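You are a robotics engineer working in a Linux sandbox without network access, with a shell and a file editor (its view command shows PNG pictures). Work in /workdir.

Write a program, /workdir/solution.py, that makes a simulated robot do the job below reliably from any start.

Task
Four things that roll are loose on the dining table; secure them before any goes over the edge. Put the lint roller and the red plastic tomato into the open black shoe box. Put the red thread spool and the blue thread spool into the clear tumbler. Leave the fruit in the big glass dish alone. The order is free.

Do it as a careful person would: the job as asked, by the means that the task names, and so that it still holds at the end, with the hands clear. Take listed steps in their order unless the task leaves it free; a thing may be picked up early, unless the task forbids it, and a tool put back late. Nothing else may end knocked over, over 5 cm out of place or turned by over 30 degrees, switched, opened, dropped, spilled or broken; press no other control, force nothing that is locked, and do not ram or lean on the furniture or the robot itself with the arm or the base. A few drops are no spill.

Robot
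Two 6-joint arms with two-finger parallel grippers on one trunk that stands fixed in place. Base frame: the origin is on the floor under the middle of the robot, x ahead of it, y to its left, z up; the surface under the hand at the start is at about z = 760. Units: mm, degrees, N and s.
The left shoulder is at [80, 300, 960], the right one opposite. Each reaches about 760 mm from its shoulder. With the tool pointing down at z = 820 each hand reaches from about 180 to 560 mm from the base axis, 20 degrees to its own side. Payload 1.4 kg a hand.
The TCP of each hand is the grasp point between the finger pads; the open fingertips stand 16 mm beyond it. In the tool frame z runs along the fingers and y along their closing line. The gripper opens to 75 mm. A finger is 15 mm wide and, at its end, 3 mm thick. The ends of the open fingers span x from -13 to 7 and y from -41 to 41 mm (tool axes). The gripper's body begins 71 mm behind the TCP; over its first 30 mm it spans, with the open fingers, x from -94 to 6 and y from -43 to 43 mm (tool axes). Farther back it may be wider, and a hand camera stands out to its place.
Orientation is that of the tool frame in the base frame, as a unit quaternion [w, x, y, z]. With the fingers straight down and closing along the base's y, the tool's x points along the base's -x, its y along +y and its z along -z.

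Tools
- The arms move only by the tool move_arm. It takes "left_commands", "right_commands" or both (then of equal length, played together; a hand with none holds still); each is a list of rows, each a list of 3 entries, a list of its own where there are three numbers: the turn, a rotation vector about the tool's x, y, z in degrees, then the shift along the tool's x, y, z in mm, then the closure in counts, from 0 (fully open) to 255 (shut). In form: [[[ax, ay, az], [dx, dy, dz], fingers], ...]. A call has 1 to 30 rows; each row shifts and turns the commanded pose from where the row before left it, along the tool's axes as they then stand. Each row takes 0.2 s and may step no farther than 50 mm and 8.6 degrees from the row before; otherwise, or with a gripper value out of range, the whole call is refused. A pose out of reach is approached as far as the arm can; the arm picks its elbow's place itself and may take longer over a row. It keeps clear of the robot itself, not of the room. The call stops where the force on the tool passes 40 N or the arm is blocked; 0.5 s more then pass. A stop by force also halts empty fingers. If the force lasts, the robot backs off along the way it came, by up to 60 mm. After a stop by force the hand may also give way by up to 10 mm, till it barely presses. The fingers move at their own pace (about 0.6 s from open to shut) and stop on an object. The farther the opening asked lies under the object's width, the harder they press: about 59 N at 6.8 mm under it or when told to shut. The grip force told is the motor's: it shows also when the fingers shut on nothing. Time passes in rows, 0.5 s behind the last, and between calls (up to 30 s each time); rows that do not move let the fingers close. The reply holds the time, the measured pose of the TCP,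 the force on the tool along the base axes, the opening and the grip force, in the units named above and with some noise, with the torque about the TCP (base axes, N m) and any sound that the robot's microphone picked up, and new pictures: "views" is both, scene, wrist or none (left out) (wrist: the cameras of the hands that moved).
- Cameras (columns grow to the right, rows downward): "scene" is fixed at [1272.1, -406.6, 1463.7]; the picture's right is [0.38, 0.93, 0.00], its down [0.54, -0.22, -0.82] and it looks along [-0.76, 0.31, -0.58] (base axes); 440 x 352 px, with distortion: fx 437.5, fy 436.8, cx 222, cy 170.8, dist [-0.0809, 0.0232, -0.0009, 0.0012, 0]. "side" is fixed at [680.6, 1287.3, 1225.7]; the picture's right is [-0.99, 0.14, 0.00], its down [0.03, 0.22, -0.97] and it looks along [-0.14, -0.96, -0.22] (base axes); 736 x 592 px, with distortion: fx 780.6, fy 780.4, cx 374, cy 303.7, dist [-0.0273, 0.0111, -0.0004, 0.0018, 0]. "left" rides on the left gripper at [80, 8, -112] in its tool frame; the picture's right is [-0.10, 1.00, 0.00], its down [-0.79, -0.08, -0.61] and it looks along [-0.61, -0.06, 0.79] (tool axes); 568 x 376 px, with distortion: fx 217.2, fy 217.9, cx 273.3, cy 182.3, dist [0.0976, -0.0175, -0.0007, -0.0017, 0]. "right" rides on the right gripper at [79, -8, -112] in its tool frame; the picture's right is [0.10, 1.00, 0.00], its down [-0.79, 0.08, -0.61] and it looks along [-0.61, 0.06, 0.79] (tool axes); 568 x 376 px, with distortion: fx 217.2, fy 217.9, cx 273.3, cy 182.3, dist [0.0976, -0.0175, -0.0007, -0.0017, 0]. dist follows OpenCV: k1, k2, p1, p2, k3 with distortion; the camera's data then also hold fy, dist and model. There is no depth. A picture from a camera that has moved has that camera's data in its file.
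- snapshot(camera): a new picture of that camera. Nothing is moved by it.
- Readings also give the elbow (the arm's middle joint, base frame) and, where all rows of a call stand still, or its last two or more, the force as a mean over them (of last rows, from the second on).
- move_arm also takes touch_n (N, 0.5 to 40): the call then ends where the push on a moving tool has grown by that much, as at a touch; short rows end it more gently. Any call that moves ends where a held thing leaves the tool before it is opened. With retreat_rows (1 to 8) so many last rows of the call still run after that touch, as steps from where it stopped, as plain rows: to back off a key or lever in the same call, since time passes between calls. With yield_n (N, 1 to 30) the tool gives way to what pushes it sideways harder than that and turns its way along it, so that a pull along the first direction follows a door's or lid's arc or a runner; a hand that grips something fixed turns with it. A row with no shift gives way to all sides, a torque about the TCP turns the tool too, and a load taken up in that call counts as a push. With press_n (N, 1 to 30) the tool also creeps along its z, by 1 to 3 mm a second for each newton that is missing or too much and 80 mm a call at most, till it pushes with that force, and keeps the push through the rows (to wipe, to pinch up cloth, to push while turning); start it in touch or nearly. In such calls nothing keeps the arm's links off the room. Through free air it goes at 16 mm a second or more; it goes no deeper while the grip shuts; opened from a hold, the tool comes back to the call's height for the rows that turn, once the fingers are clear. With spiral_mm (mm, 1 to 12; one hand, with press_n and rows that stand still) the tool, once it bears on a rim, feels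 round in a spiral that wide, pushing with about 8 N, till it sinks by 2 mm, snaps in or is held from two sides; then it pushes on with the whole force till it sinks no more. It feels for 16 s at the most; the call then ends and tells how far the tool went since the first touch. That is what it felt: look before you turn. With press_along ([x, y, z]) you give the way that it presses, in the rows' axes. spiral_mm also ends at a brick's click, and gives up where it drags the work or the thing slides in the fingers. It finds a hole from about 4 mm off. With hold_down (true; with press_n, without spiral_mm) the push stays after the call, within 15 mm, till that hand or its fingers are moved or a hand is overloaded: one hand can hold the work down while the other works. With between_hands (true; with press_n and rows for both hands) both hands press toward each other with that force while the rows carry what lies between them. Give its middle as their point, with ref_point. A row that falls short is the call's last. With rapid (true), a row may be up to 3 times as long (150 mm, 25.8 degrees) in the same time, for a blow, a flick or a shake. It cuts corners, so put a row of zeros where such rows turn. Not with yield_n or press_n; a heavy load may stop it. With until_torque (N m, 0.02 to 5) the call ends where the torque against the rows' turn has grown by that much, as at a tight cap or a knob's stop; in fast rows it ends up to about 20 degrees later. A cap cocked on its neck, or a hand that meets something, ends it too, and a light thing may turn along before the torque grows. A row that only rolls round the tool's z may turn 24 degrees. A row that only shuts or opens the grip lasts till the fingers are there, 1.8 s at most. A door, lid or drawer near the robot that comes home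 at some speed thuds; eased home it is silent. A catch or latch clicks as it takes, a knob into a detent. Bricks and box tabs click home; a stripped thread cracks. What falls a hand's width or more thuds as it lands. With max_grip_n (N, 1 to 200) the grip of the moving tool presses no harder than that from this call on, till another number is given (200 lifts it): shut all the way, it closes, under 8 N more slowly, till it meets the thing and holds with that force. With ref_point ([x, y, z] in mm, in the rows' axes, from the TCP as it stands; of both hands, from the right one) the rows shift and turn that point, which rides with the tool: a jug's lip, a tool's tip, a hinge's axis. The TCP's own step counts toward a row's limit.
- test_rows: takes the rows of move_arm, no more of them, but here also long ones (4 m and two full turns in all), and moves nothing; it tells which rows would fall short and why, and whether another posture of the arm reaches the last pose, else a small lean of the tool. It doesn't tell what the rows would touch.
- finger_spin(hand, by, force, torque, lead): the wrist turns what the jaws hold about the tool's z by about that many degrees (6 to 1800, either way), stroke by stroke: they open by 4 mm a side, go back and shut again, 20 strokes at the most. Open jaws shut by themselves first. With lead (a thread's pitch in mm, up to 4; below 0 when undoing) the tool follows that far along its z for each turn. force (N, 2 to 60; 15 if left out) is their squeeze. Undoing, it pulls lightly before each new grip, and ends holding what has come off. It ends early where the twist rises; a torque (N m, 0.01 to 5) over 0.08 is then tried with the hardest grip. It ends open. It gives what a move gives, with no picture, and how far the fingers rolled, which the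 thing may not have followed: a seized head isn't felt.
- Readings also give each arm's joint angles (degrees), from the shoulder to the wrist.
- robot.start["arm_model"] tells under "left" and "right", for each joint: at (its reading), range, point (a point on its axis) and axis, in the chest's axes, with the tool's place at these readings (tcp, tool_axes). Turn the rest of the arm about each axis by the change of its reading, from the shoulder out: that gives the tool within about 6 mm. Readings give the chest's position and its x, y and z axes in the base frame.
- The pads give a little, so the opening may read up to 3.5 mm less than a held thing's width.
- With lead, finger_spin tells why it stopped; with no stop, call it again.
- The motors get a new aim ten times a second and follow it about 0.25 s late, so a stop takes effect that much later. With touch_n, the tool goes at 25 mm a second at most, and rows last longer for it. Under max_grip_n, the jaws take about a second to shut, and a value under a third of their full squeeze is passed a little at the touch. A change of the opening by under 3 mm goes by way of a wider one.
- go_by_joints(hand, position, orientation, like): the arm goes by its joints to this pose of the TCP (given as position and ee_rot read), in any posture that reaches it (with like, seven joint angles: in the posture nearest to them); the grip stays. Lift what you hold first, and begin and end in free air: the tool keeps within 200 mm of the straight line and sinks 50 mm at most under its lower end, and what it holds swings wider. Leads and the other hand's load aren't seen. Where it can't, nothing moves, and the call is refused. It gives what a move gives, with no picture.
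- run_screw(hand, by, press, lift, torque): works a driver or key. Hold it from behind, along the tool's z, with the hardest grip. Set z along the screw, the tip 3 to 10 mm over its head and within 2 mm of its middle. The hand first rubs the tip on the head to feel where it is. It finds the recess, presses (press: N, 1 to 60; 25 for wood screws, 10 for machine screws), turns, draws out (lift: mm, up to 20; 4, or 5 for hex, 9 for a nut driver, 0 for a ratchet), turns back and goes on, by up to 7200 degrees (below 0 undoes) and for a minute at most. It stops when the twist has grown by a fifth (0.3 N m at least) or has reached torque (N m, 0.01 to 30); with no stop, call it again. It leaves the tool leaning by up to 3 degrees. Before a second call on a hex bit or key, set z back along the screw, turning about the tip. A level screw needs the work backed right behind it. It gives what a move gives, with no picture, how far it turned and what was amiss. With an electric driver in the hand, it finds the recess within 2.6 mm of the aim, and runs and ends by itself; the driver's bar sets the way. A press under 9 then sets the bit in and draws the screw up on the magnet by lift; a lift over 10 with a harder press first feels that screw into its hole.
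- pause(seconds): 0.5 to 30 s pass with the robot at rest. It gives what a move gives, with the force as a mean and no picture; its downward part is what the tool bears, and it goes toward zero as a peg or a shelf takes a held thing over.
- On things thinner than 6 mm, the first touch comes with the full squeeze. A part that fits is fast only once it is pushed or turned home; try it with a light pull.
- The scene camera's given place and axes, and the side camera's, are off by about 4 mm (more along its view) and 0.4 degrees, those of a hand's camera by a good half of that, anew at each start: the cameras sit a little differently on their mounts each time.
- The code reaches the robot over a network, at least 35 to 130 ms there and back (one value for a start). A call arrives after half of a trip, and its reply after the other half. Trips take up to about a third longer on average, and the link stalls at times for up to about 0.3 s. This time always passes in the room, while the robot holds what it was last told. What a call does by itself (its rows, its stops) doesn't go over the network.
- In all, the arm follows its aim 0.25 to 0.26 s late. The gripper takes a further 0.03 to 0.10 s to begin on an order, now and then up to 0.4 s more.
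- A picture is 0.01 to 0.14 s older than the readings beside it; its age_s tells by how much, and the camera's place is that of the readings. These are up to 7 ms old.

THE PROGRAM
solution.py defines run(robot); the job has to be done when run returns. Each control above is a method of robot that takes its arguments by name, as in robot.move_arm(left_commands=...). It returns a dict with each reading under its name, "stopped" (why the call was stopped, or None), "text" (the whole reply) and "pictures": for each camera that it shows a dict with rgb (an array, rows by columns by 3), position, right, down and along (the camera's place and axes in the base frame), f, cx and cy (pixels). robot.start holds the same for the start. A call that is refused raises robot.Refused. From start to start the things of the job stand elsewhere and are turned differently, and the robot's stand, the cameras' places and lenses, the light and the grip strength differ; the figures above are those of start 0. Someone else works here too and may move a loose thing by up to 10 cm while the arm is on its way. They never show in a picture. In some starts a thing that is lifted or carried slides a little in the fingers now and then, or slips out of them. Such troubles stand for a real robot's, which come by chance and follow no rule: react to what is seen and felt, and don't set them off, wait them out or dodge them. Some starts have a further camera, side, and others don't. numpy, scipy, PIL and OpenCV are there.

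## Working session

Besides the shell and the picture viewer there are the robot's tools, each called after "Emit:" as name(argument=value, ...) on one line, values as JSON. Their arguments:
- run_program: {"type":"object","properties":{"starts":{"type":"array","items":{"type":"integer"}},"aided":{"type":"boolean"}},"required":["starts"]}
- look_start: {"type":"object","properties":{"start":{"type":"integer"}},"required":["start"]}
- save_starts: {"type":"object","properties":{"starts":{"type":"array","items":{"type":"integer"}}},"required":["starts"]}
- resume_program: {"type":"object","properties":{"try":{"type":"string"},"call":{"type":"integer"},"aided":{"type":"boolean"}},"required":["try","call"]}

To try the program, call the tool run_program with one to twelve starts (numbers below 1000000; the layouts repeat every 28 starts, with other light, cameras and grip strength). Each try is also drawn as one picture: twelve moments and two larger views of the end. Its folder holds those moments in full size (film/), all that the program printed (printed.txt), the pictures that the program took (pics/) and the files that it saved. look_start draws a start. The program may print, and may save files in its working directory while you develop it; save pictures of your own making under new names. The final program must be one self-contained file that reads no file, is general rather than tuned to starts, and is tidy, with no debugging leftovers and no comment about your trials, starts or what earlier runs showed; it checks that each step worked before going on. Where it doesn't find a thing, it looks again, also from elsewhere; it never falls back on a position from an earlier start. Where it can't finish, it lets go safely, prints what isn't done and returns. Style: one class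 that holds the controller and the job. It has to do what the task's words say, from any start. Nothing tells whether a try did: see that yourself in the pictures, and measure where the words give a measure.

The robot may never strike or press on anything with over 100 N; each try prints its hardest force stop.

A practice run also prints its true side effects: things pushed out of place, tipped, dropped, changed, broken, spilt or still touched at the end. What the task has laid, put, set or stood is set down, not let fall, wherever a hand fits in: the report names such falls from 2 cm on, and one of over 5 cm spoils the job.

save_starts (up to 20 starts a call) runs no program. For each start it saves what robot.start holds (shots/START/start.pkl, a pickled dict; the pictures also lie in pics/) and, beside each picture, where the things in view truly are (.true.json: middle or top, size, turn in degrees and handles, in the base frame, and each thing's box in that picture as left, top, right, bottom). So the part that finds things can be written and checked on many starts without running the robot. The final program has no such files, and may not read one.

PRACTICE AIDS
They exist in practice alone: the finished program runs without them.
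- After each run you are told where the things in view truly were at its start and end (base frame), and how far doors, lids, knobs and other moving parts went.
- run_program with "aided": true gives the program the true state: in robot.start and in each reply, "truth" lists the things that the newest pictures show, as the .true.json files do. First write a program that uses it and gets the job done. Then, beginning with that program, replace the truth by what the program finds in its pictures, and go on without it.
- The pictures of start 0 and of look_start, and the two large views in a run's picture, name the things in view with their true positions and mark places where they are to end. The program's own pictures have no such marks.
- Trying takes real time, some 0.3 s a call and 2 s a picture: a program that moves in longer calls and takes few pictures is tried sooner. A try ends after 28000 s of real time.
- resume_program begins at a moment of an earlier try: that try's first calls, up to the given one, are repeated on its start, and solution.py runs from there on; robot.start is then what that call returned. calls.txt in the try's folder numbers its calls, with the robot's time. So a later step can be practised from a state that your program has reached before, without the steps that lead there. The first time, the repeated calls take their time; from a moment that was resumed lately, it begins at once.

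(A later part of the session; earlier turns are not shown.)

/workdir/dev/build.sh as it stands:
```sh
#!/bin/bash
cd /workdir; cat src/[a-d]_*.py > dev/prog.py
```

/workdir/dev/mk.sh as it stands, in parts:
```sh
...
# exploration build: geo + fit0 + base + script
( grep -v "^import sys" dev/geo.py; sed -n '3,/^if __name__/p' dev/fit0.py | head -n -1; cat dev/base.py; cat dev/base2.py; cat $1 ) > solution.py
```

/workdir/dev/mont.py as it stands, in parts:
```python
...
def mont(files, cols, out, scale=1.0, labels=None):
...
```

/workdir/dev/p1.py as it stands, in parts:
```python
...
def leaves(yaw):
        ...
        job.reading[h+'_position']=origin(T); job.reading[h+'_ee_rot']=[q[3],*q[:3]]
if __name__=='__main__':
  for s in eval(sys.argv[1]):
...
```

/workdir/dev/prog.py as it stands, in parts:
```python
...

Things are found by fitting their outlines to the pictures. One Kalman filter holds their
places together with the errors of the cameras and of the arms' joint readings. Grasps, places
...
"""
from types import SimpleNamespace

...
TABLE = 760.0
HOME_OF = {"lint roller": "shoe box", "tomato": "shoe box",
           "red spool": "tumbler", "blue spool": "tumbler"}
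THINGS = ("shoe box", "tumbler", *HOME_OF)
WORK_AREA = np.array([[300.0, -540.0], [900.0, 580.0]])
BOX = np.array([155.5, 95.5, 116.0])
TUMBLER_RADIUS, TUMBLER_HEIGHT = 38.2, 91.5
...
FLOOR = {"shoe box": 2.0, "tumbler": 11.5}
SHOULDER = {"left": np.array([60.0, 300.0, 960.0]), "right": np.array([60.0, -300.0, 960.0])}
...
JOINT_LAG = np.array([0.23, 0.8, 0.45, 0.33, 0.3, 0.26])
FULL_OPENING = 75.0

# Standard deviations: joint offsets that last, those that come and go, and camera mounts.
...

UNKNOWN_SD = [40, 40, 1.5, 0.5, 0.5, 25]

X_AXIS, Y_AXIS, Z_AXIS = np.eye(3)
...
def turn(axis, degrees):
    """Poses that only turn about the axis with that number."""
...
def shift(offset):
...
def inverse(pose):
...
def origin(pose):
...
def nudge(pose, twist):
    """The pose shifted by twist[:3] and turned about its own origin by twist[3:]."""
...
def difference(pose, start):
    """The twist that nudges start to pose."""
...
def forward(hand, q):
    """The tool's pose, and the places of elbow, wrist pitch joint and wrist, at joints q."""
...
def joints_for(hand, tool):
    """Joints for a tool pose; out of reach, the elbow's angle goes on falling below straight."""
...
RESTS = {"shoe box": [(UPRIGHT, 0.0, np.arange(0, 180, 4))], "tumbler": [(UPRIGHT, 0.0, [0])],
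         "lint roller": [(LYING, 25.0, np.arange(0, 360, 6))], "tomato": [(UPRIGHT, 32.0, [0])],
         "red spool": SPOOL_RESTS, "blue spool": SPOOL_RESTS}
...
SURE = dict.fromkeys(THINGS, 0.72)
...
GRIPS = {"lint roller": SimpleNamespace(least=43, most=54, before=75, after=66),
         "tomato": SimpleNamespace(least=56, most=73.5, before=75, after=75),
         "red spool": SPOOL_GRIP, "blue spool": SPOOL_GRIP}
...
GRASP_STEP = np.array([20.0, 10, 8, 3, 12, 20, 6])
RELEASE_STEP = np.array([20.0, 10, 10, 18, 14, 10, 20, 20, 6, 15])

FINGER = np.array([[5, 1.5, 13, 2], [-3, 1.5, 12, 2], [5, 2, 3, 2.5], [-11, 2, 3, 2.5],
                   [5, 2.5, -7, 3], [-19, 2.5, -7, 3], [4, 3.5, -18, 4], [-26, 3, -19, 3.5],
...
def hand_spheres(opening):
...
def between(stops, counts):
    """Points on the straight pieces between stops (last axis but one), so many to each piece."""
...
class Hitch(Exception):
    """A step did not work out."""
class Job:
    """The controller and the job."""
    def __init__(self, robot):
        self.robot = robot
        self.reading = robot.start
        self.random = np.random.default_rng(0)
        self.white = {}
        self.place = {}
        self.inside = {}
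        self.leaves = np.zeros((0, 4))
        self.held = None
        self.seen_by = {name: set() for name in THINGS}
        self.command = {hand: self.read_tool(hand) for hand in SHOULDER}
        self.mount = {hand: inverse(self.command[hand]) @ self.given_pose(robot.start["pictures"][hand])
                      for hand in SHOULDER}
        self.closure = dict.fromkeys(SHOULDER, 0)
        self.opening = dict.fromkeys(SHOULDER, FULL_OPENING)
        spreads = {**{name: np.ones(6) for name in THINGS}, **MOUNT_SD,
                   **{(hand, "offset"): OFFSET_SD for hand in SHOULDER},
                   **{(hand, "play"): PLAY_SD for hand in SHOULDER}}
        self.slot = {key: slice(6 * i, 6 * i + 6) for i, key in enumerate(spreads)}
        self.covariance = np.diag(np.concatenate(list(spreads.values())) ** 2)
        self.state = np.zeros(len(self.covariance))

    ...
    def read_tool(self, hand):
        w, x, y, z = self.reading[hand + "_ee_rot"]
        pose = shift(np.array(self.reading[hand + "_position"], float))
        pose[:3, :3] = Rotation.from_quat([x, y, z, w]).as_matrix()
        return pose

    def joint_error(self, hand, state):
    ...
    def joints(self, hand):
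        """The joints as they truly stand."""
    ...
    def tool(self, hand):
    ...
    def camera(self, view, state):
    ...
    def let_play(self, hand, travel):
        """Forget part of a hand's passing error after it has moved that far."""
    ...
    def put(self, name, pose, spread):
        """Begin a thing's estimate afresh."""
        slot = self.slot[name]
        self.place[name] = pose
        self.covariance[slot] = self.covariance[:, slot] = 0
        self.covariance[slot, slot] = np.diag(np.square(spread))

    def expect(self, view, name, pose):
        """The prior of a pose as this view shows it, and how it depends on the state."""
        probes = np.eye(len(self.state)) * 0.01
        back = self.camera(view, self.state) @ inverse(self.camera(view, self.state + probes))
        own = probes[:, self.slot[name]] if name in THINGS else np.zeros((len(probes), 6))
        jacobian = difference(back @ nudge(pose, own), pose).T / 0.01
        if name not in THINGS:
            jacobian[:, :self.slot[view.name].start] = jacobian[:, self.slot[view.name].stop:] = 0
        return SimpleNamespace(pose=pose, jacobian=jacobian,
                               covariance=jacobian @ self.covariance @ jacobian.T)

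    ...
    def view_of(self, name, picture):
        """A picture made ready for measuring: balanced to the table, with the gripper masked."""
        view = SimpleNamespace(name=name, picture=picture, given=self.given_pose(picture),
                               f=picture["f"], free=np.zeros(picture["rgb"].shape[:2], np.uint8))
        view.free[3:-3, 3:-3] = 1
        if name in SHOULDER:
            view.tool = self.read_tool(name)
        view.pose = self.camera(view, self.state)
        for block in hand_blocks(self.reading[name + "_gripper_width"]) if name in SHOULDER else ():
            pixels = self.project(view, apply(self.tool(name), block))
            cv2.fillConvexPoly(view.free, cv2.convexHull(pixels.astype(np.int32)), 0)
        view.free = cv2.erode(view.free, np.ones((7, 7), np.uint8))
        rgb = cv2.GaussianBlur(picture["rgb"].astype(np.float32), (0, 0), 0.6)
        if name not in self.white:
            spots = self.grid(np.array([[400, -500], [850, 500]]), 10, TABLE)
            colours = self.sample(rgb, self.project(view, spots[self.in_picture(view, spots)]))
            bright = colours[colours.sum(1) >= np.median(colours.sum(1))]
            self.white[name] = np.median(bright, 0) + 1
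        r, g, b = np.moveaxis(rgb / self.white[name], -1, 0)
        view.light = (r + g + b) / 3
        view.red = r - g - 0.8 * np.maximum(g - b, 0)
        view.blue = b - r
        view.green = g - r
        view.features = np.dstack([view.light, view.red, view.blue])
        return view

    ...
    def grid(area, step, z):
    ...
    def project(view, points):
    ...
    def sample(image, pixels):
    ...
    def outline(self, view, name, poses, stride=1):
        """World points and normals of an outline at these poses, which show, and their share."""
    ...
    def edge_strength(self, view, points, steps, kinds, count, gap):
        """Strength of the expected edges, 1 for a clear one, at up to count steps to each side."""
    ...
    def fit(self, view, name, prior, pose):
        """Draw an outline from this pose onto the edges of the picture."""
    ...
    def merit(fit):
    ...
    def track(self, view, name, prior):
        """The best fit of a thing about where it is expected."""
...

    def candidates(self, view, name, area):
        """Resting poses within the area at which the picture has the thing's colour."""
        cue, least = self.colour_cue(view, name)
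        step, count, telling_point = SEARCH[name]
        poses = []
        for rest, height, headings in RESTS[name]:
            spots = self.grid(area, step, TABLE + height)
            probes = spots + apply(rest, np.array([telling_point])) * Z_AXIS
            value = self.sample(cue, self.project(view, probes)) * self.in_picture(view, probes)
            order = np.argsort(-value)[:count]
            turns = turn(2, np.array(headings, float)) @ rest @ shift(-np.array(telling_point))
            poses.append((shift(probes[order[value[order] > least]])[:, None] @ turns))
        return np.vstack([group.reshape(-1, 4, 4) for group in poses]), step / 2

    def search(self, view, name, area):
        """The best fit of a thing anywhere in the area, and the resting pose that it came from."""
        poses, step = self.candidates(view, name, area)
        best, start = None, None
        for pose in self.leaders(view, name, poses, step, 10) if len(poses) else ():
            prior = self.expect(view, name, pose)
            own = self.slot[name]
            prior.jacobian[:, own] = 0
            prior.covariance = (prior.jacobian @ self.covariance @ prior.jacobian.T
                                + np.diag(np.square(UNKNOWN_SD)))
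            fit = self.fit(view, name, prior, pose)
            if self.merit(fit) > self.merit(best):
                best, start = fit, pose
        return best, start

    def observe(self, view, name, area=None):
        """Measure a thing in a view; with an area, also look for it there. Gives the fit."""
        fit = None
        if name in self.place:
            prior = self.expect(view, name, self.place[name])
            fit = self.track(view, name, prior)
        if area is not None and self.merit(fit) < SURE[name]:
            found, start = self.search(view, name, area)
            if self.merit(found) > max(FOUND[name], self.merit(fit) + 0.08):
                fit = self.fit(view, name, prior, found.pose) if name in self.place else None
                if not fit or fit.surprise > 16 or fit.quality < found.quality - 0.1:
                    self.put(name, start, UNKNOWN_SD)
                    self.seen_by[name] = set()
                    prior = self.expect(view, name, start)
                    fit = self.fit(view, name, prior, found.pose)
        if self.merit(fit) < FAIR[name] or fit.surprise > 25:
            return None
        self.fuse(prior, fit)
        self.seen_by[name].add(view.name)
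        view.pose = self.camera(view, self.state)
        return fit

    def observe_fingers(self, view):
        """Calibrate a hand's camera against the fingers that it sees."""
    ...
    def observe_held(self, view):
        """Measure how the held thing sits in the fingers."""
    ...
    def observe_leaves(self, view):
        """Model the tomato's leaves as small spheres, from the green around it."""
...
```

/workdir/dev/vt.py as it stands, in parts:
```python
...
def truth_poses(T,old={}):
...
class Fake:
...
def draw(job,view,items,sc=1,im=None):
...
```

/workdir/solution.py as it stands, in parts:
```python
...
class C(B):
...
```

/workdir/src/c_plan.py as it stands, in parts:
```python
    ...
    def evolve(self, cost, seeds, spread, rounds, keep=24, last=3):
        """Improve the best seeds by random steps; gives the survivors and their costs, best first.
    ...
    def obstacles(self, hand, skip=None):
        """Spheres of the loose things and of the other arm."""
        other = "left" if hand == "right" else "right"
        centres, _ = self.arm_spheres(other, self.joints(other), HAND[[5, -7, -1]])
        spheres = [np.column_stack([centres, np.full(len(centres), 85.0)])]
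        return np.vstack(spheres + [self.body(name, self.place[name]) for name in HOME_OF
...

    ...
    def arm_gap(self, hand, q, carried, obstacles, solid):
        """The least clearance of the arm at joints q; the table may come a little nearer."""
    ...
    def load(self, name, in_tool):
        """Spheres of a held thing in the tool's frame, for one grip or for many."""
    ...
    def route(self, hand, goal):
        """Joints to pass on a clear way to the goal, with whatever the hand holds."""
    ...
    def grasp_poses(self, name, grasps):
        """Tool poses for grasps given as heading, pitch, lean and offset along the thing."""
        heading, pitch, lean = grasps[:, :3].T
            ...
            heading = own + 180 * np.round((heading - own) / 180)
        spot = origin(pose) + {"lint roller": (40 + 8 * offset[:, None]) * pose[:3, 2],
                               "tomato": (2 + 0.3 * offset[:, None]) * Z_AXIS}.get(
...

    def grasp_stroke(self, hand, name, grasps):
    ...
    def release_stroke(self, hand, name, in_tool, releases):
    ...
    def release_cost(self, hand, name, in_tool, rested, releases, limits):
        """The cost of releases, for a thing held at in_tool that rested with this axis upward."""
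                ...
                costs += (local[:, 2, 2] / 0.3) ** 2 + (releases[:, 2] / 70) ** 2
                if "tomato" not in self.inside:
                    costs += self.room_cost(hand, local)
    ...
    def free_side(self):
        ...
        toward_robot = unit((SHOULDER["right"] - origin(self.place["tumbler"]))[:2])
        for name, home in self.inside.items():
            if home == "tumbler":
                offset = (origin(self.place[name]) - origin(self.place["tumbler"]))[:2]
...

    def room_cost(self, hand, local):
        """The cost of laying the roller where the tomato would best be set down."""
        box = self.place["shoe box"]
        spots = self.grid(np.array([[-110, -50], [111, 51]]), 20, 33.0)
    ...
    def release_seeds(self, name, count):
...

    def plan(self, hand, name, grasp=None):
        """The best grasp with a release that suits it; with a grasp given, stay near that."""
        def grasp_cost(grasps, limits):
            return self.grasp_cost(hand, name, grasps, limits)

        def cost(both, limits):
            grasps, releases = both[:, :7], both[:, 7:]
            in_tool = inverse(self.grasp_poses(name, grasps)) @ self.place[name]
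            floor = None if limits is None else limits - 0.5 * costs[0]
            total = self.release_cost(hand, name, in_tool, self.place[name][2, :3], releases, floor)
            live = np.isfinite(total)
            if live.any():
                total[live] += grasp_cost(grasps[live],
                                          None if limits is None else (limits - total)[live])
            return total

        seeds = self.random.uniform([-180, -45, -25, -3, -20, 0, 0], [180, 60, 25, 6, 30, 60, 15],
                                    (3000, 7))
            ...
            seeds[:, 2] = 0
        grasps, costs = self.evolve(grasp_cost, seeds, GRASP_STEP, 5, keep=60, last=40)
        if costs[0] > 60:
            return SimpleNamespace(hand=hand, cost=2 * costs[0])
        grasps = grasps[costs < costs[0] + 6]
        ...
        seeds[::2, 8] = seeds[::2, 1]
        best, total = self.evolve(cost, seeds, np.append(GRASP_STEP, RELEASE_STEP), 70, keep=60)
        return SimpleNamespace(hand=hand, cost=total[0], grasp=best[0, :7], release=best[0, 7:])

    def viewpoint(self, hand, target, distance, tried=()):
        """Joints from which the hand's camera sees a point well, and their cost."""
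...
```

```bash
cd /workdir; cat > src/d_job.py <<'E'
    # Moving

    def send(self, hand, rows, views="none"):
        try:
            self.reading = self.robot.move_arm(**{hand + "_commands": rows}, views=views)
        except self.robot.Refused as refusal:
            self.command[hand] = self.read_tool(hand)
            raise Hitch(f"refused: {refusal}") from refusal
        if self.reading["stopped"] or "out of reach" in self.reading["text"]:
            self.command[hand] = self.read_tool(hand)
        if self.reading["stopped"]:
            raise Hitch(f"stopped: {self.reading['stopped']}")
        if self.held and self.held.hand == hand and not self.grips(hand, self.held.name):
            raise Hitch(f"the {self.held.name} left the fingers")

    def still(self, hand, views="none"):
        self.send(hand, [[[0, 0, 0], [0, 0, 0], self.closure[hand]]], views)

    def grips(self, hand, name):
        return GRIPS[name].least <= self.reading[hand + "_gripper_width"] <= GRIPS[name].most

    def open(self, hand, opening):
        closure = round(255 * (1 - opening / FULL_OPENING))
        self.opening[hand] = opening
        if closure != self.closure[hand]:
            self.closure[hand] = closure
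            self.still(hand)

    def follow(self, hand, way, pace, trim=0.0):
        """Move along a way of joints at pace mm a row, leading each joint by its friction."""
        way = between(np.vstack([self.joints(hand), way]), [4] * len(way))
        side, aims = np.zeros(6), [joints_for(hand, self.command[hand])]
        for q, step in zip(way[1:], np.diff(way, axis=0)):
            side = np.clip(side + step / 0.3, -1, 1)
            aims.append(q - self.joint_error(hand, self.state) + JOINT_LAG * side + trim)
        aims = np.array(aims)
        aims[1:, 2] = np.maximum(aims[1:, 2], STRAIGHTEST_ELBOW)
        poses = forward(hand, aims)[0]
        steps = difference(poses[1:], poses[:-1])
        lengths = np.maximum(np.linalg.norm(steps[:, :3], axis=1) / pace,
                             np.linalg.norm(steps[:, 3:], axis=1) / min(7.0, pace / 3))
        passed = np.append(0, np.cumsum(lengths + 1e-6))
        count = int(passed[-1]) + 1
        times = np.convolve(np.r_[0, np.arange(count + 1), count] / count, [0.5, 0.5], "valid")[1:]
        stops = np.stack([np.interp(times * passed[-1], passed, joint) for joint in aims.T], 1)
        rows = []
        for pose in forward(hand, stops)[0]:
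            step = difference(inverse(self.command[hand]) @ pose, np.eye(4))
            rows.append([step[3:].tolist(), step[:3].tolist(), self.closure[hand]])
            self.command[hand] = pose
        self.let_play(hand, np.linalg.norm(steps * [1, 1, 1, 2, 2, 2], axis=1).sum())
        for first in range(0, len(rows), 30):
            self.send(hand, rows[first:first + 30])

    def settle(self, hand, goal, tolerance):
        """Correct what friction has left of the way to the goal."""
        trim = np.zeros(6)
        for _ in range(4):
            miss = difference(self.tool(hand), forward(hand, goal)[0])
            if np.linalg.norm(miss[:3]) < tolerance and np.linalg.norm(miss[3:]) < 1.5:
                return
            if np.linalg.norm(miss[:3]) > 25:
                raise Hitch("the arm is held up")
            self.follow(hand, goal[None], SLOW, trim)
            trim += np.clip(0.6 * (goal - self.joints(hand)), -0.5, 0.5)

    def travel(self, hand, goal):
        self.follow(hand, self.route(hand, goal)[1:], CARRY if self.held else FAST)

    def back_out(self):
        """Leave a tight place along the stroke that led into it."""
        if self.way_out:
            hand, stroke = self.way_out
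            way = between(stroke, [6, 8])
            apart = np.linalg.norm(origin(forward(hand, way)[0]) - origin(self.tool(hand)), axis=1)
            self.way_out = None
            self.follow(hand, way[min(apart.argmin() + 1, len(way) - 1):], SLOW * 1.5)

    def park(self, hand):
        if np.abs(self.joints(hand) - PARKED[hand]).max() > 8:
            self.travel(hand, PARKED[hand])

    def take_turn(self, hand):
        for other in SHOULDER:
            if other != hand:
                self.park(other)

    # Looking

    def is_home(self, name):
        home = HOME_OF[name]
        if name not in self.place or home not in self.place:
            return False
        return self.contains(home, self.place[name])

    def look(self, hand, wanted=()):
        """Take a picture with a hand and measure all that it shows; gives the names seen."""
        self.still(hand, "wrist")
        return self.study(self.view_of(hand, self.reading["pictures"][hand]), wanted)

    def look_from_scene(self, wanted=()):
        picture = self.robot.snapshot(camera="scene")["pictures"]["scene"]
        return self.study(self.view_of("scene", picture), wanted)

    def study(self, view, wanted):
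        seen = set()
        if self.held and self.held.hand == view.name:
            self.observe_held(view)
        elif view.name in SHOULDER and self.finger_checks[view.name] < 4:
            self.finger_checks[view.name] += 1
            self.observe_fingers(view)
        for name in THINGS:
            if self.held and self.held.name == name:
                continue
            if view.name == "scene" and name == "lint roller" and name not in self.place:
                continue
            doubted = name in wanted or not self.is_sure(name)
            if self.observe(view, name, doubted):
                seen.add(name)
        return seen

    def is_sure(self, name):
        """Whether a hand's camera has confirmed the thing where it is now thought to be."""
        return name in self.place and bool(self.seen_by[name] & set(SHOULDER))

    def look_at(self, target, wanted=(), hands=tuple(SHOULDER), tried=None):
        """Bring a hand's camera to a good view of a point."""
        tried = [] if tried is None else tried
        options = [(*self.viewpoint(hand, target, 310, tried), hand) for hand in hands]
        q, _, hand = min(options, key=lambda option: option[1])
        if abs(origin(forward(hand, q)[0])[1] - origin(self.tool(OTHER[hand]))[1]) < 330:
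            self.park(OTHER[hand])
        self.travel(hand, q)
        tried.append(origin(self.tool(hand) @ self.mount[hand]))
        return self.look(hand, wanted)

    def middle(self, name):
        lift = {"shoe box": BOX[2], "tumbler": 70}.get(name, 0)
        return origin(self.place[name]) + lift * Z_AXIS

    def confirm(self, name, hands=tuple(SHOULDER)):
        """Look at a thing's supposed place from up to three sides; forget it if it isn't there."""
        tried = []
        for _ in range(3):
            if name in self.look_at(self.middle(name), [name], hands, tried):
                return True
        del self.place[name]
        return False

    def find(self, name):
        """Make sure of a thing's place, going over the table with the hands' cameras if need be."""
        if self.is_sure(name) or name in self.place and self.confirm(name):
            return True
        self.look_from_scene([name])
        if name in self.place and self.confirm(name):
            return True
        spots = self.grid(np.array([[420, -400], [701, 401]]), 200, TABLE + 25) * [1, 1, 1]
        last = self.last_known.get(name, np.array([420, 0, TABLE + 25]))
        spots = [last, *sorted(spots, key=lambda spot: np.linalg.norm(spot - last))]
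        tried = []
        for spot in spots:
            if name in self.look_at(spot, [name], tried=tried):
                return True
        return False

    # The job

    def choose(self, names):
        """The plan to carry out next: the first one that is good, or else the best."""
        plans = []
        for name in names:
            plans += [self.plan(hand, name) for hand in SHOULDER]
            best = min(plans, key=lambda plan: plan.cost)
            if best.cost < GOOD_COST:
                break
        return best

    def pick(self, plan):
        """Approach a thing in steps, measuring it anew at each, and take it."""
        hand, name = plan.hand, plan.name
        self.open(hand, GRIPS[name].before)
        stroke = self.grasp_stroke(hand, name, plan.grasp[None])[0]
        self.travel(hand, stroke[2])
        for stage in (2, 1, 0):
            expected = self.place[name]
            if name not in self.look(hand, [name]) and stage:
                self.seen_by[name] = set()
                raise Hitch(f"the {name} is not where it was")
            moved = np.linalg.norm(difference(self.place[name], expected)[:3])
            if moved > (15, 20, 35)[stage]:
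                raise Hitch(f"the {name} has moved")
            if stage:
                self.revise_grasp(plan)
            stroke = self.grasp_stroke(hand, name, plan.grasp[None])[0]
            self.way_out = hand, stroke
            if stage:
                self.follow(hand, stroke[stage - 1][None], SLOW)
            self.settle(hand, stroke[max(stage - 1, 0)], 2.5)
        self.closure[hand] = 255
        self.still(hand)
        self.still(hand)
        self.seen_by[name] = set()
        if not self.grips(hand, name):
            raise Hitch(f"the fingers missed the {name}")
        in_tool = inverse(self.tool(hand)) @ self.place[name]
        self.held = SimpleNamespace(hand=hand, name=name, pose=in_tool, taken_by=stroke,
                                    rested=self.place[name][2, :3], release=plan.release)
        self.last_known[name] = origin(self.place.pop(name))
        self.opening[hand] = self.reading[hand + "_gripper_width"]
        self.follow(hand, stroke[1][None], SLOW)
        self.way_out = None
        self.look(hand)

    def deliver(self):
        """Carry the held thing over its container, measure both there, and set it down inside."""
        hand, name = self.held.hand, self.held.name
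        home = HOME_OF[name]
        for _ in range(4):
            stroke = self.revise_release(True)
            self.travel(hand, stroke[2])
            expected = self.place[home]
            if home not in self.look(hand, [home]) and home not in self.look_from_scene([home]):
                self.look_at(self.middle(home), [home], [hand])
            stroke = self.revise_release(False)
            away = np.linalg.norm(origin(forward(hand, stroke[2])[0] - self.tool(hand)))
            if away < 20 and np.linalg.norm(origin(self.place[home] - expected)) < 15:
                break
        else:
            raise Hitch(f"the {home} could not be measured")
        self.way_out = hand, stroke
        self.follow(hand, stroke[2][None], SLOW)
        self.follow(hand, stroke[1][None], SLOW)
        self.settle(hand, stroke[1], 4)
        self.look(hand)
        stroke = self.revise_release(False)
        self.way_out = hand, stroke
        self.follow(hand, stroke[0][None], SLOW * 0.7)
        self.settle(hand, stroke[0], 3)
        self.let_go()
        self.back_out()
        self.look(hand, [name])

    def let_go(self):
        """Open the fingers where they are, and expect the thing to come to rest just below."""
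        held, self.held = self.held, None
        pose = self.tool(held.hand) @ held.pose
        self.last_known[held.name] = origin(pose)
        self.put(held.name, self.rest_below(held.name, pose), LOOSE_SD / 2)
        self.open(held.hand, GRIPS[held.name].after)
        self.still(held.hand)

    def rest_below(self, name, pose):
        rest, height, _ = RESTS[name][0]
        home = HOME_OF[name]
        floor = TABLE + (FLOOR[home] if self.contains(home, pose) else 0)
        if name == "lint roller":
            rest = turn(2, np.degrees(np.arctan2(pose[1, 2], pose[0, 2]))) @ rest
        return shift(np.append(pose[:2, 3], floor + height)) @ rest

    def recover(self):
        """After a hitch: give up a thing that has slipped out, and get the hands into free air."""
        if self.held and not self.grips(self.held.hand, self.held.name):
            held, self.held = self.held, None
            self.last_known[held.name] = origin(self.tool(held.hand)) * [1, 1, 0] + 785 * Z_AXIS
        for hand in SHOULDER:
            if self.closure[hand] == 255 and not (self.held and self.held.hand == hand):
                self.open(hand, min(FULL_OPENING, self.reading[hand + "_gripper_width"] + 20))
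        self.back_out()

    def put_back(self):
        """Return the held thing to where it was taken from."""
        hand, stroke = self.held.hand, self.held.taken_by
        self.travel(hand, stroke[2])
        self.way_out = hand, stroke
        self.follow(hand, stroke[1::-1], SLOW)
        self.let_go()
        self.back_out()

    def step(self):
        """Do the next piece of work; gives False when there is none left."""
        if self.held:
            self.tries[self.held.name] += 1
            if self.tries[self.held.name] % 4 and self.tries[self.held.name] < MOST_TRIES:
                self.deliver()
            else:
                self.put_back()
            return True
        for name in THINGS:
            if self.tries[name] < MOST_TRIES and not self.find(name):
                self.tries[name] += MOST_TRIES // 2
                return True
        names = [name for name, home in HOME_OF.items() if self.tries[name] < MOST_TRIES
                 and self.is_sure(name) and self.is_sure(home) and not self.is_home(name)]
        if not names:
            return False
        plan = self.choose(names)
        self.tries[plan.name] += 1
        if plan.cost > WORST_COST:
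            self.seen_by[plan.name] = set()
            raise Hitch(f"no good way to move the {plan.name}")
        self.take_turn(plan.hand)
        home = HOME_OF[plan.name]
        if plan.hand not in self.seen_by[home]:
            self.confirm(home, [plan.hand])
            return True
        self.pick(plan)
        return True

    def attempt(self, action, *arguments):
        """Run an action; after a hitch, report it and recover."""
        try:
            return action(*arguments)
        except Hitch as hitch:
            print(f"Hitch: {hitch}")
        for _ in range(2):
            try:
                self.recover()
                break
            except Hitch as hitch:
                print(f"Hitch while recovering: {hitch}")
        return True

    def run(self):
        for name in ("scene", *SHOULDER):
            self.study(self.view_of(name, self.robot.start["pictures"][name]), ())
        for _ in range(MOST_STEPS):
            if not self.attempt(self.step):
                break
        if self.held:
            self.attempt(self.put_back)
        for hand in SHOULDER:
            self.attempt(self.park, hand)
        undone = [name for name in HOME_OF if not (self.is_sure(name) and self.is_home(name))]
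        for name in undone:
            print(f"Not done: the {name} is not known to be in the {HOME_OF[name]}.")
        if not undone:
            print("Done: all four things were seen in their containers.")


def run(robot):
    Job(robot).run()
E
python3 - <<'E'
p='/workdir/src/a_head.py'; s=open(p).read()
s=s.replace('''FULL_OPENING = 75.0
''','''STRAIGHTEST_ELBOW = 31.0
FULL_OPENING = 75.0
OTHER = {"left": "right", "right": "left"}
PARKED = {"left": np.array([22.0, 0, 92, 72, 0, 0]), "right": np.array([-8.0, 0, 92, 72, 0, 0])}
FAST, CARRY, SLOW = 40.0, 30.0, 14.0
GOOD_COST, WORST_COST = 12.0, 60.0
MOST_TRIES, MOST_STEPS = 12, 60
''')
s=s.replace('UNKNOWN_SD = [40, 40, 1.5, 0.5, 0.5, 25]','UNKNOWN_SD = np.array([40, 40, 1.5, 0.5, 0.5, 25])\nLOOSE_SD = np.array([30, 30, 12, 20, 20, 25])')
open(p,'w').write(s)

p='/workdir/src/b_vision.py'; s=open(p).read()
s=s.replace('''        self.inside = {}
''','''        self.last_known = {}
        self.tries = dict.fromkeys(THINGS, 0)
        self.finger_checks = dict.fromkeys(SHOULDER, 0)
        self.way_out = None
''')
s=s.replace('''    def expect(self, view''','''    def contains(self, container, pose):
        if container not in self.place:
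            return False
        x, y, _ = origin(inverse(self.place[container]) @ pose)
        if container == "tumbler":
            return np.hypot(x, y) < TUMBLER_RADIUS
        return abs(x) < BOX[0] and abs(y) < BOX[1]

    def freedom(self, name, pose):
        """How far a thing that was newly found may be from a plain resting pose."""
        if name in HOME_OF and self.contains(HOME_OF[name], pose):
            return LOOSE_SD if HOME_OF[name] == "tumbler" else LOOSE_SD * [1, 1, 0.5, 0.3, 0.3, 1]
        return UNKNOWN_SD * [1, 1, 2 if name == "tomato" else 1, 1, 1, 1]

    def expect(self, view''')
s=s.replace('''np.diag(np.square(UNKNOWN_SD)))''','''np.diag(self.freedom(name, pose) ** 2))''')
s=s.replace('self.put(name, start, UNKNOWN_SD)\n                    self.seen_by[name] = set()','self.put(name, start, self.freedom(name, start))')
s=s.replace('''        self.place[name] = pose
''','''        self.place[name], self.seen_by[name] = pose, set()
''')
s=s.replace('''    def observe(self, view, name, area=None):
        """Measure a thing in a view; with an area, also look for it there. Gives the fit."""''','''    def observe(self, view, name, doubted):
        """Measure a thing in a view, and if its place is doubted, look for it. Gives the fit."""''')
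s=s.replace('if area is not None and self.merit(fit) < SURE[name]','if doubted and self.merit(fit) < SURE[name]')
s=s.replace('self.search(view, name, area)','self.search(view, name)').replace('def search(self, view, name, area)','def search(self, view, name)').replace('self.candidates(view, name, area)','self.candidates(view, name)').replace('def candidates(self, view, name, area)','def candidates(self, view, name)').replace('spots = self.grid(area, step, TABLE + height)','spots = self.grid(WORK_AREA, step, TABLE + height)')
s=s.replace('''        return np.vstack([group.reshape''','''        if HOME_OF.get(name) == "tumbler" and "tumbler" in self.place:
            twists = self.random.uniform([-20, -20, 24, -100, -100, 0], [20, 20, 80, 100, 100, 0],
                                         (6000, 6))
            inside = nudge(self.place["tumbler"], twists)
            poses.append(inside[self.sample(cue, self.project(view, origin(inside))) > least])
        return np.vstack([group.reshape''')
s=s.replace('''        view.pose = self.camera(view, self.state)
        return fit
''','''        view.pose = self.camera(view, self.state)
        if name == "tomato" and view.name in SHOULDER and fit.share > 0.8:
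            self.observe_leaves(view)
        return fit
''')
open(p,'w').write(s)

p='/workdir/src/c_plan.py'; s=open(p).read()
s=s.replace('''        other = "left" if hand == "right" else "right"
''','''        other = OTHER[hand]
''')
s=s.replace('if "tomato" not in self.inside:','if not self.is_home("tomato"):')
s=s.replace('''        for name, home in self.inside.items():
            if home == "tumbler":''','''        for name, home in HOME_OF.items():
            if home == "tumbler" and self.is_home(name):''')
s=s.replace('''    def plan(self, hand, name, grasp=None):
        """The best grasp with a release that suits it; with a grasp given, stay near that."""
        def grasp_cost(grasps, limits):
            return self.grasp_cost(hand, name, grasps, limits)

        def cost(both, limits):
            grasps, releases = both[:, :7], both[:, 7:]
            in_tool = inverse(self.grasp_poses(name, grasps)) @ self.place[name]
            floor = None if limits is None else limits - 0.5 * costs[0]
            total = self.release_cost(hand, name, in_tool, self.place[name][2, :3], releases, floor)
            live = np.isfinite(total)
            if live.any():
                total[live] += grasp_cost(grasps[live],
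                                          None if limits is None else (limits - total)[live])
            return total

''','''    def move_cost(self, hand, name, moves, limits):
        """The cost of moves, each a grasp followed by a release."""
        grasps, releases = moves[:, :7], moves[:, 7:]
        in_tool = inverse(self.grasp_poses(name, grasps)) @ self.place[name]
        costs = self.release_cost(hand, name, in_tool, self.place[name][2, :3], releases, limits)
        live = np.isfinite(costs)
        if live.any():
            left = None if limits is None else (limits - costs)[live]
            costs[live] += self.grasp_cost(hand, name, grasps[live], left)
        return costs

    def plan(self, hand, name):
        """The best grasp with a release that suits it."""
        plan = SimpleNamespace(hand=hand, name=name, cost=np.inf)
        if max(np.linalg.norm(origin(self.place[one])[:2] - SHOULDER[hand][:2])
               for one in (name, HOME_OF[name])) > 900:
            return plan
''')
s=s.replace('''self.evolve(grasp_cost, seeds, GRASP_STEP, 5, keep=60, last=40)
        if costs[0] > 60:
            return SimpleNamespace(hand=hand, cost=2 * costs[0])''','''self.evolve(partial(self.grasp_cost, hand, name), seeds, GRASP_STEP, 5,
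                                    keep=60, last=40)
        if costs[0] > WORST_COST:
            return plan''')
s=s.replace('''        best, total = self.evolve(cost, seeds, np.append(GRASP_STEP, RELEASE_STEP), 70, keep=60)
        return SimpleNamespace(hand=hand, cost=total[0], grasp=best[0, :7], release=best[0, 7:])
''','''        moves, costs = self.evolve(partial(self.move_cost, hand, name), seeds, MOVE_STEP, 70, 60)
        plan.cost, plan.grasp, plan.release = costs[0], moves[0, :7], moves[0, 7:]
        return plan

    def revise_grasp(self, plan):
        """Adapt a plan a little to new measurements."""
        first = np.append(plan.grasp, plan.release)

        def cost(moves, limits):
            change = (((moves - first) / MOVE_STEP)[:, :7] ** 2).sum(1) * 2
            return change + self.move_cost(plan.hand, plan.name, moves, limits)

        moves, costs = self.evolve(cost, first[None], MOVE_STEP / 2, 14, keep=1, last=1)
        if costs[0] > 1.5 * plan.cost + 4:
            raise Hitch(f"the grasp of the {plan.name} has to be planned anew")
        plan.grasp, plan.release = moves[0, :7], moves[0, 7:]

    def revise_release(self, afresh):
        """The stroke that sets the held thing down, adapted a little or also searched afresh."""
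        held = self.held
        first, size = held.release, 0.1 if afresh else 1.0

        def cost(releases, limits):
            change = np.minimum(size * (((releases - first) / RELEASE_STEP) ** 2).sum(1),
                                1 if afresh else np.inf)
            return change + self.release_cost(held.hand, held.name, held.pose, held.rested,
                                              releases, limits)

        seeds = np.vstack([first, self.release_seeds(held.name, 6000 if afresh else 0)])
        releases, costs = self.evolve(cost, seeds, RELEASE_STEP, 40 if afresh else 20, keep=30)
        if costs[0] > WORST_COST:
            raise Hitch(f"no good way to set the {held.name} down")
        held.release = releases[0]
        return self.release_stroke(held.hand, held.name, held.pose, releases[:1])[0]
''')
open(p,'w').write(s)
p='/workdir/src/a_head.py'; s=open(p).read()
s=s.replace("from types import","from functools import partial\nfrom types import")
s=s.replace('''20, 20, 6, 15])
''','''20, 20, 6, 15])
MOVE_STEP = np.append(GRASP_STEP, RELEASE_STEP)
''')
open(p,'w').write(s)
E
cat > dev/dbg.py <<'E'


# ---------------- practice wrapper ----------------
import pickle, time, traceback, functools
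np.set_printoptions(suppress=True,linewidth=200,precision=1)
LOG=[]; EV=[]
def ev(*a): EV.append(f'[{len(LOG)-1}] '+' '.join(str(x) for x in a))
class Tap:
    def __init__(s,r): s.r=r; s.start=r.start; s.Refused=r.Refused; LOG.append(('start',{},r.start,None))
    def __getattr__(s,n):
        def f(**k):
            o=getattr(s.r,n)(**k); j=s.job
            LOG.append((n,k,o,dict(place=dict(j.place),state=j.state.copy(),cov=j.covariance.astype(np.float32),held=None if not j.held else dict(vars(j.held)),leaves=j.leaves,command=dict(j.command),opening=dict(j.opening))))
            if o.get('stopped') or 'out of reach' in o['text']: ev('STOP',o.get('stopped'),'reach' if 'out of reach' in o['text'] else '')
            return o
        return f
def spy(name,show):
    g=getattr(Job,name)
    def f(s,*a,**k):
        t=time.process_time()
        try: r=g(s,*a,**k)
        except Hitch as e: ev(name,'HITCH',e); raise
        m=show(s,r,*a,**k)
        if m is not None: ev(name,m,f'{time.process_time()-t:.1f}s')
        return r
    setattr(Job,name,f)
spy('observe',lambda s,r,v,n,d: f'{v.name} {n} d{int(d)} '+(f'q{r.quality:.2f} sh{r.share:.2f} su{r.surprise:.0f} ch{r.change[:3]} at{origin(s.place[n])}' if r else 'none') if r or d else None)
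spy('observe_held',lambda s,r,v: f'{origin(s.held.pose)} {s.held.pose[:3,2]*100}')
spy('observe_fingers',lambda s,r,v: f'{v.name} {s.state[s.slot[v.name]]}')
spy('plan',lambda s,r,h,n: f'{h} {n} {r.cost:.1f}'+(f' {r.grasp.round()} {r.release.round()}' if hasattr(r,'grasp') else ''))
spy('revise_grasp',lambda s,r,p: f'{p.grasp.round()}')
spy('revise_release',lambda s,r,a: f'{a} {s.held.release.round()} gap {s.arm_gap(s.held.hand,between(r,[4,8]),hand_spheres(GRIPS[s.held.name].after),s.obstacles(s.held.hand),False).min():.0f}')
spy('settle',lambda s,r,h,g,t: f'{difference(s.tool(h),forward(h,g)[0])}')
spy('follow',lambda s,r,h,w,*a: f'{h} {origin(s.tool(h))} miss {difference(s.tool(h),forward(h,w[-1])[0])[:3]} F{s.reading[h+"_contact_force"]} w{s.reading[h+"_gripper_width"]}')
spy('route',lambda s,r,h,g: f'{h} {len(r)}')
spy('viewpoint',lambda s,r,h,t,*a: f'{h} {t} {r[0].round()} c{r[1]:.1f}')
spy('pick',lambda s,r,p: f'{p.name} err {s.joint_error(p.hand,s.state)}')
_lg=Job.let_go
def let_go(s):
    h=s.held; P=s.tool(h.hand)@h.pose
    m=f'release {h.name[:4]} {h.hand[0]} at {origin(P)} tilt {np.degrees(np.arcsin(P[2,2])):.0f}'; ev(m); print(m); _lg(s)
Job.let_go=let_go
spy('deliver',lambda s,r: 'ok')
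def run(robot):
    t=Tap(robot); j=Job(t); t.job=j
    try: j.run()
    except Exception: print(traceback.format_exc()[-1500:])
    finally:
        print('calls',len(LOG),'pics',sum(len(l[2].get('pictures',{})) for l in LOG),'t',j.reading.get('time_s'))
        open('events.txt','w').write('\n'.join(EV)+'\n'); pickle.dump(LOG,open('log.pkl','wb'))
E
cat > dev/mkdbg.sh <<'E'
#!/bin/bash
cd /workdir; dev/build.sh; cat dev/prog.py dev/dbg.py > solution.py; python3 -c "import ast;ast.parse(open('solution.py').read())"
E
chmod +x dev/mkdbg.sh; dev/mkdbg.sh
cat > dev/ksim.py <<'E'
# kinematic stand-in with perfect perception, to shake out the job logic
from vt import *
import p1
src=open('/workdir/solution.py').read(); M={}; exec(compile(src,'solution.py','exec'),M)
class Sim:
    class Refused(Exception): pass
    def __init__(s,seed):
        s.start,T=load(seed); s.T=truth_poses(T); s.r=dict(s.start); s.held=None; s.n=0
        j=Job(Fake(s.start)); s.cmd=dict(j.command); s.mount=j.mount
    def reply(s,cams):
        o=dict(s.r); o['stopped']=None; o['text']=''; o['pictures']={}
        for h in SHOULDER:
            q=Rotation.from_matrix(s.cmd[h][:3,:3]).as_quat(); o[h+'_position']=origin(s.cmd[h]).tolist(); o[h+'_ee_rot']=[q[3],*q[:3]]
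        for c in cams:
            p=dict(s.start['pictures'][c])
            if c in SHOULDER: C=s.cmd[c]@s.mount[c]; p.update(position=C[:3,3],right=C[:3,0],down=C[:3,1],along=C[:3,2])
            o['pictures'][c]=p
        return o
    def snapshot(s,camera): return s.reply([camera])
    def move_arm(s,views,**k):
        (h,rows),=k.items(); h=h[:-9]; assert len(rows)<=30
        for a,d,g in rows:
            assert np.linalg.norm(a)<=8.6 and np.linalg.norm(d)<=50,(a,d); s.n+=1
            s.cmd[h]=s.cmd[h]@nudge(np.eye(4),np.r_[d,a])
            w=75*(1-g/255)
            if g==255 and not s.held:
                for n in HOME_OF:
                    if np.linalg.norm(origin(s.T[n]-s.cmd[h]))<(95 if n=='lint roller' else 22): s.held=(h,n,inverse(s.cmd[h])@s.T[n])
            if s.held and s.held[0]==h:
                s.T[s.held[1]]=s.cmd[h]@s.held[2]
                if g<255: s.T[s.held[1]]=s.job.rest_below(s.held[1],s.T[s.held[1]]); s.held=None
                else: w={'lint roller':49,'tomato':68}.get(s.held[1],27)
            s.r[h+'_gripper_width']=w
        return s.reply([h] if views=='wrist' else [])
J=M['Job']
def observe(j,v,n,d):
    sim=j.robot.r; sim.job=j
    P,N,K,S,F=j.outline(v,n,sim.T[n][None]); sh=S.sum()/F.sum()
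    if sh>(.25 if n=='shoe box' else .5): j.place[n]=sim.T[n]; j.seen_by[n].add(v.name); j.leaves=p1.leaves(0); return True
J.observe=observe; J.observe_held=J.observe_fingers=lambda j,v:None
if __name__=='__main__':
    for s in eval(sys.argv[1]):
        t=time.time(); sim=Sim(s); M['LOG'].clear(); M['EV'].clear(); M['pickle']=SimpleNamespace(dump=lambda *a:0); print('==',s); M['run'](sim); print('rows',sim.n,'real',round(time.time()-t))
E
cd dev; OMP_NUM_THREADS=1 python3 ksim.py "[0]"; head -c 6000 events.txt
```

```text
== 0
release toma l at [620.  110.  785.4] tilt 81
release red  r at [ 702.4 -247.2  862.1] tilt 84
release blue r at [ 708.  -258.2  840.7] tilt 82
release lint l at [711.2  50.6 806.9] tilt 14
Done: all four things were seen in their containers.
calls 175 pics 36 t 0.0
rows 636 real 42
[0] viewpoint left [ 704. -250.  830.] [-43.  55.  48.  22.  -4. 105.] c2.5 0.0s
[0] viewpoint right [ 704. -250.  830.] [ 13.  34.  67.  45.  -8. -69.] c0.6 0.0s
[0] route right 19 0.0s
[1] follow right [ 601.8 -240.8  988.2] miss [ 2.9  2.  -3.3] F[1.1, -1.0, -0.2] w75.0 0.0s
[2] plan left lint roller 16.7 [-137.    3.   11.   -3.    9.  -46.    2.] [-57.  27.  31.  60. -21.   0.  47.  10.   7.   5.] 3.1s
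[2] plan right lint roller 25.9 [ 49.  37.   1.   6.  14.  42. -11.] [-8. 31. 46. 34. 17.  9. 88. 10. 11. 21.] 3.1s
[2] plan left tomato 3.0 [-20.  37.   1.  -0.   1.   6.   0.] [-31.  30.   5.  84.   3.  -1.  19.  14.   5.   2.] 3.1s
[2] plan right tomato inf 0.3s
[2] route right 22 0.0s
[3] follow right [ 344.6 -340.1 1033.8] miss [-3.9  0.5  1.5] F[1.1, -1.0, -0.2] w75.0 0.0s
[3] route left 13 0.0s
[4] follow left [469.  354.1 884.3] miss [-0.3  0.9  3.6] F[-0.5, 0.5, 0.0] w75.0 0.0s
[5] revise_grasp [-21.  37.   1.  -0.   1.   6.   0.] 0.5s
[6] follow left [471.5 352.1 823.3] miss [-3.4 -1.7 -7.4] F[-0.5, 0.5, 0.0] w75.0 0.0s
[7] follow left [478.2 355.1 838.3] miss [3.3 1.3 7.5] F[-0.5, 0.5, 0.0] w75.0 0.0s
[8] follow left [469.3 352.1 818.9] miss [ -5.6  -1.7 -11.8] F[-0.5, 0.5, 0.0] w75.0 0.0s
[9] follow left [478.8 355.3 839.1] miss [3.9 1.5 8.4] F[-0.5, 0.5, 0.0] w75.0 0.0s
[10] follow left [469.5 351.8 819.2] miss [ -5.3  -2.1 -11.5] F[-0.5, 0.5, 0.0] w75.0 0.0s
[10] settle [ -5.3  -2.1 -11.5  -0.1   1.6   0.3] 0.0s
[11] revise_grasp [-21.  37.   1.  -0.   1.   5.   0.] 0.5s
[12] follow left [502.1 344.3 791.3] miss [ 2.  -0.8 -3.2] F[-0.5, 0.5, 0.0] w75.0 0.0s
[13] follow left [498.  345.4 797.7] miss [-2.   0.3  3.2] F[-0.5, 0.5, 0.0] w75.0 0.0s
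[14] follow left [503.2 344.9 789.3] miss [ 3.2 -0.2 -5.2] F[-0.5, 0.5, 0.0] w75.0 0.0s
[15] follow left [496.5 345.2 796.9] miss [-3.5  0.2  2.4] F[-0.5, 0.5, 0.0] w75.0 0.0s
[16] follow left [502.6 344.4 789. ] miss [ 2.6 -0.6 -5.5] F[-0.5, 0.5, 0.0] w75.0 0.0s
[16] settle [ 2.6 -0.6 -5.5  0.1  0.3  0.3] 0.0s
[18] follow left [498.  345.6 797.7] miss [-2.1  0.5  3.2] F[-0.5, 0.5, 0.0] w75.0 0.0s
[19] follow left [503.2 344.6 789.3] miss [ 3.2 -0.5 -5.2] F[-0.5, 0.5, 0.0] w75.0 0.0s
[20] follow left [496.5 345.5 796.9] miss [-3.5  0.4  2.4] F[-0.5, 0.5, 0.0] w75.0 0.0s
[21] follow left [502.6 344.1 789. ] miss [ 2.6 -1.  -5.5] F[-0.5, 0.5, 0.0] w75.0 0.0s
[21] settle [ 2.6 -1.  -5.5  0.1  0.3  0.2] 0.0s
[24] follow left [472.6 354.3 833.7] miss [-2.4  0.5  2.8] F[-0.5, 0.5, 0.0] w68 0.0s
[25] pick tomato err [0. 0. 0. 0. 0. 0.] 1.1s
[25] revise_release True [-34.  29.   4.  89.   8.  -3.  21.  10.   6.   2.] gap 13 0.9s
[25] route left 19 0.2s
[26] follow left [605.4 109.6 943.8] miss [-0.6 -1.5 -5.6] F[-0.5, 0.5, 0.0] w68 0.0s
[27] revise_release False [-34.  29.   4.  89.   8.  -3.  20.   9.   6.   2.] gap 13 0.4s
[28] follow left [606.2 112.2 955. ] miss [0.4 1.1 5.6] F[-0.5, 0.5, 0.0] w68 0.0s
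[29] follow left [615.7 106.5 837.9] miss [ 1.1 -1.4 -4.9] F[-0.5, 0.5, 0.0] w68 0.0s
[30] follow left [613.4 109.3 847.6] miss [-1.2  1.3  4.8] F[-0.5, 0.5, 0.0] w68 0.0s
[31] follow left [616.4 106.  835. ] miss [ 1.8 -1.9 -7.8] F[-0.5, 0.5, 0.0] w68 0.0s
[32] follow left [612.5 110.1 846.7] miss [-2.1  2.1  3.9] F[-0.5, 0.5, 0.0] w68 0.0s
[33] follow left [615.8 105.8 834.6] miss [ 1.3 -2.2 -8.2] F[-0.5, 0.5, 0.0] w68 0.0s
[33] settle [ 1.3 -2.2 -8.2 -0.3  0.3  0.2] 0.0s
[34] revise_release False [-34.  29.   4.  89.   8.  -3.  20.   9.   6.   2.] gap 13 0.4s
[35] follow left [619.9 109.6 788.3] miss [ -2.2   3.  -10.1] F[-0.5, 0.5, 0.0] w68 0.0s
[36] follow left [624.1 103.9 808.6] miss [ 2.1 -2.6 10.2] F[-0.5, 0.5, 0.0] w68 0.0s
[37] follow left [618.2 110.6 782.3] miss [ -3.9   4.  -16.2] F[-0.5, 0.5, 0.0] w68 0.0s
[38] follow left [624.1 103.  809.6] miss [ 2.1 -3.5 11.1] F[-0.5, 0.5, 0.0] w68 0.0s
[39] follow left [618.5 111.2 782.7] miss [ -3.5   4.6 -15.8] F[-0.5, 0.5, 0.0] w68 0.0s
[39] settle [ -3.5   4.6 -15.8   1.    1.2   0. ] 0.0s
[39] release toma l at [620.  110.  785.4] tilt 81
[42] follow left [603.7 108.5 956.8] miss [-2.1 -2.5  7.4] F[-0.5, 0.5, 0.0] w75.0 0.0s
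[43] deliver ok 2.0s
[43] viewpoint left [620. 110. 794.] [-17.  45.  46.  63.  -9.  69.] c0.3 0.0s
[43] viewpoint right [620. 110. 794.] [20. 43. 68. 39. 23. 87.] c1.6 0.0s
[43] route left 13 0.0s
[44] follow left [584.8 154.  983.1] miss [-2.2  2.1  4.1] F[-0.5, 0.5, 0.0] w75.0 0.0s
[45] plan left lint roller 14.6 [-175.   -8.    4.   -2.   -2.   28.    9.] [ 88.  13. -49. -30.   4.  16.  36.  18.  21.  -5.] 2.3s
[45] plan right lint roller 36.5 [ 63.  43.  -2.   7. -19.  85.  15.] [-45.   5.  40.  25.  19.  26.  48.  76.  23. -29.] 3.0s
[45] plan left red spool 88.0 [-43.  32.  -2.   6.  -9.  78.   4.] [-13.  76. -66. -52.  46.  63.  43.  10.   8. -10.] 1.8s
[45] plan right red spool 4.8 [57. 39. -0.  1.  6.  5. -3.] [ 5. 43. -0. -3. -0. 54. 39. -0.  5. -3.] 2.0s
[45] route left 28 0.0s
[46] follow left [ 325.8  409.4 1033.8] miss [-4.3  0.2  1.5] F[-0.5, 0.5, 0.0] w75.0 0.0s
[47] route right 16 0.0s
[48] follow right [ 435.7 -163.7  870.7] miss [-3.2  1.6 -7. ] F[1.1, -1.0, -0.2] w55.88235294117647 0.0s
[49] revise_grasp [57. 39. -0.  1.  6.  5. -3.] 0.3s
[50] follow right [ 440.6 -165.2  820.6] miss [-3.3 -1.9 -7.1] F[1.1, -1.0, -0.2] w55.88235294117647 0.0s
[51] follow right [ 447.  -161.7  834.9] miss [3.2 1.6 7.2] F[1.1, -1.0, -0.2] w55.88235294117647 0.0s
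[52] follow right [ 438.4 -165.8  816.4] miss [ -5.4  -2.5 -11.3] F[1.1, -1.0, -0.2] w55.88235294117647 0.0s
[53] follow right [ 447.6 -161.2  835.7] miss [3.7 2.1 8. ] F[1.1, -1.0, -0.2] w55.88235294117647 0.0s
[54] follow right [ 438.7 -165.9  816.7] miss [ -5.1  -2.6 -11.1] F[1.1, -1.0, -0.2] w55.88235294117647 0.0s
[54] settle [ -5.1  -2.6 -11.1  -0.3   1.6  -0.6] 0.0s
[55] revise_grasp [57. 39. -0.  1.  6.  5. -3.] 0.3s
[56] follow right [ 459.2 -141.1  787.1] miss [ 1.5  1.5 -3.2] F[1.1, -1.0, -0.2] w55.88235294117647 0.0s
[57] follow right [ 456.  -143.6  793.5] miss [-1.7 -1.1  3.2] F[1.1, -
```

```bash
cd /workdir/dev; cat > v2.py <<'E'
from vt import *
R=[];ims=[];RES={}
for s in range(40):
    d,T=load(s); job=Job(Fake(d))
    for h in SHOULDER:
        v=job.view_of(h,d['pictures'][h]); pr=job.expect(v,'fingers',job.tool(h)); f=job.track(v,'fingers',pr)
        t=job.tool(h)[:3,:3]; R.append(np.r_[f.change[:3]@t,f.change[3:]@t,f.quality*100])
        P,N,K,S,F=job.outline(v,'fingers',f.pose[None]); st=job.edge_strength(v,P[0],N[0]*.25,K,10,8); RES.setdefault(h,[]).append(np.where(st.max(1)>1,(st.argmax(1)-10)*.25,np.nan))
        if s in(3,): ims.append(draw(job,v,[('fingers',f.pose,(0,255,0),'')],2)[200:,100:1036])
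R=np.array(R)
for i in (0,1): print(R[i::2].mean(0),R[i::2].std(0),R[i::2,6].min())
for h in RES: print(h,np.nanmedian(RES[h],0).reshape(2,-1))
mont(ims,2,'m1.png',1)
E
python3 v2.py
```

```text
[ 0.3  0.1  0.4  0.  -0.2  0.  79.7] [1.6 1.4 1.2 0.1 0.1 0.1 4.5] 69.47868376415478
[ 0.7 -0.5  0.1  0.  -0.2 -0.  79. ] [1.8 1.3 1.9 0.1 0.1 0.1 3.7] 69.27802195664363
left [[ 0.5  0.5  0.2  0.2  0.2  0.   0.   0.   0.2  0.4  0.2  0.2  0.5  0.5  0.4  0.2 -0.8 -0.8 -0.8 -0.8]
 [ 0.5  0.4  0.2  0.2  0.2  0.   0.2  0.2  0.2  0.2  0.2  0.2  0.2  0.4  0.2  0.2 -1.  -1.  -1.  -1. ]]
right [[ 0.5  0.2  0.2  0.   0.   0.   0.   0.2  0.2  0.2  0.2  0.2  0.2  0.2  0.2  0.2 -1.  -1.  -1.  -1. ]
 [ 0.5  0.5  0.2  0.2  0.2  0.2  0.2  0.2  0.2  0.2  0.2  0.2  0.2  0.2  0.2  0.2 -0.8 -0.8 -0.8 -0.8]]
```

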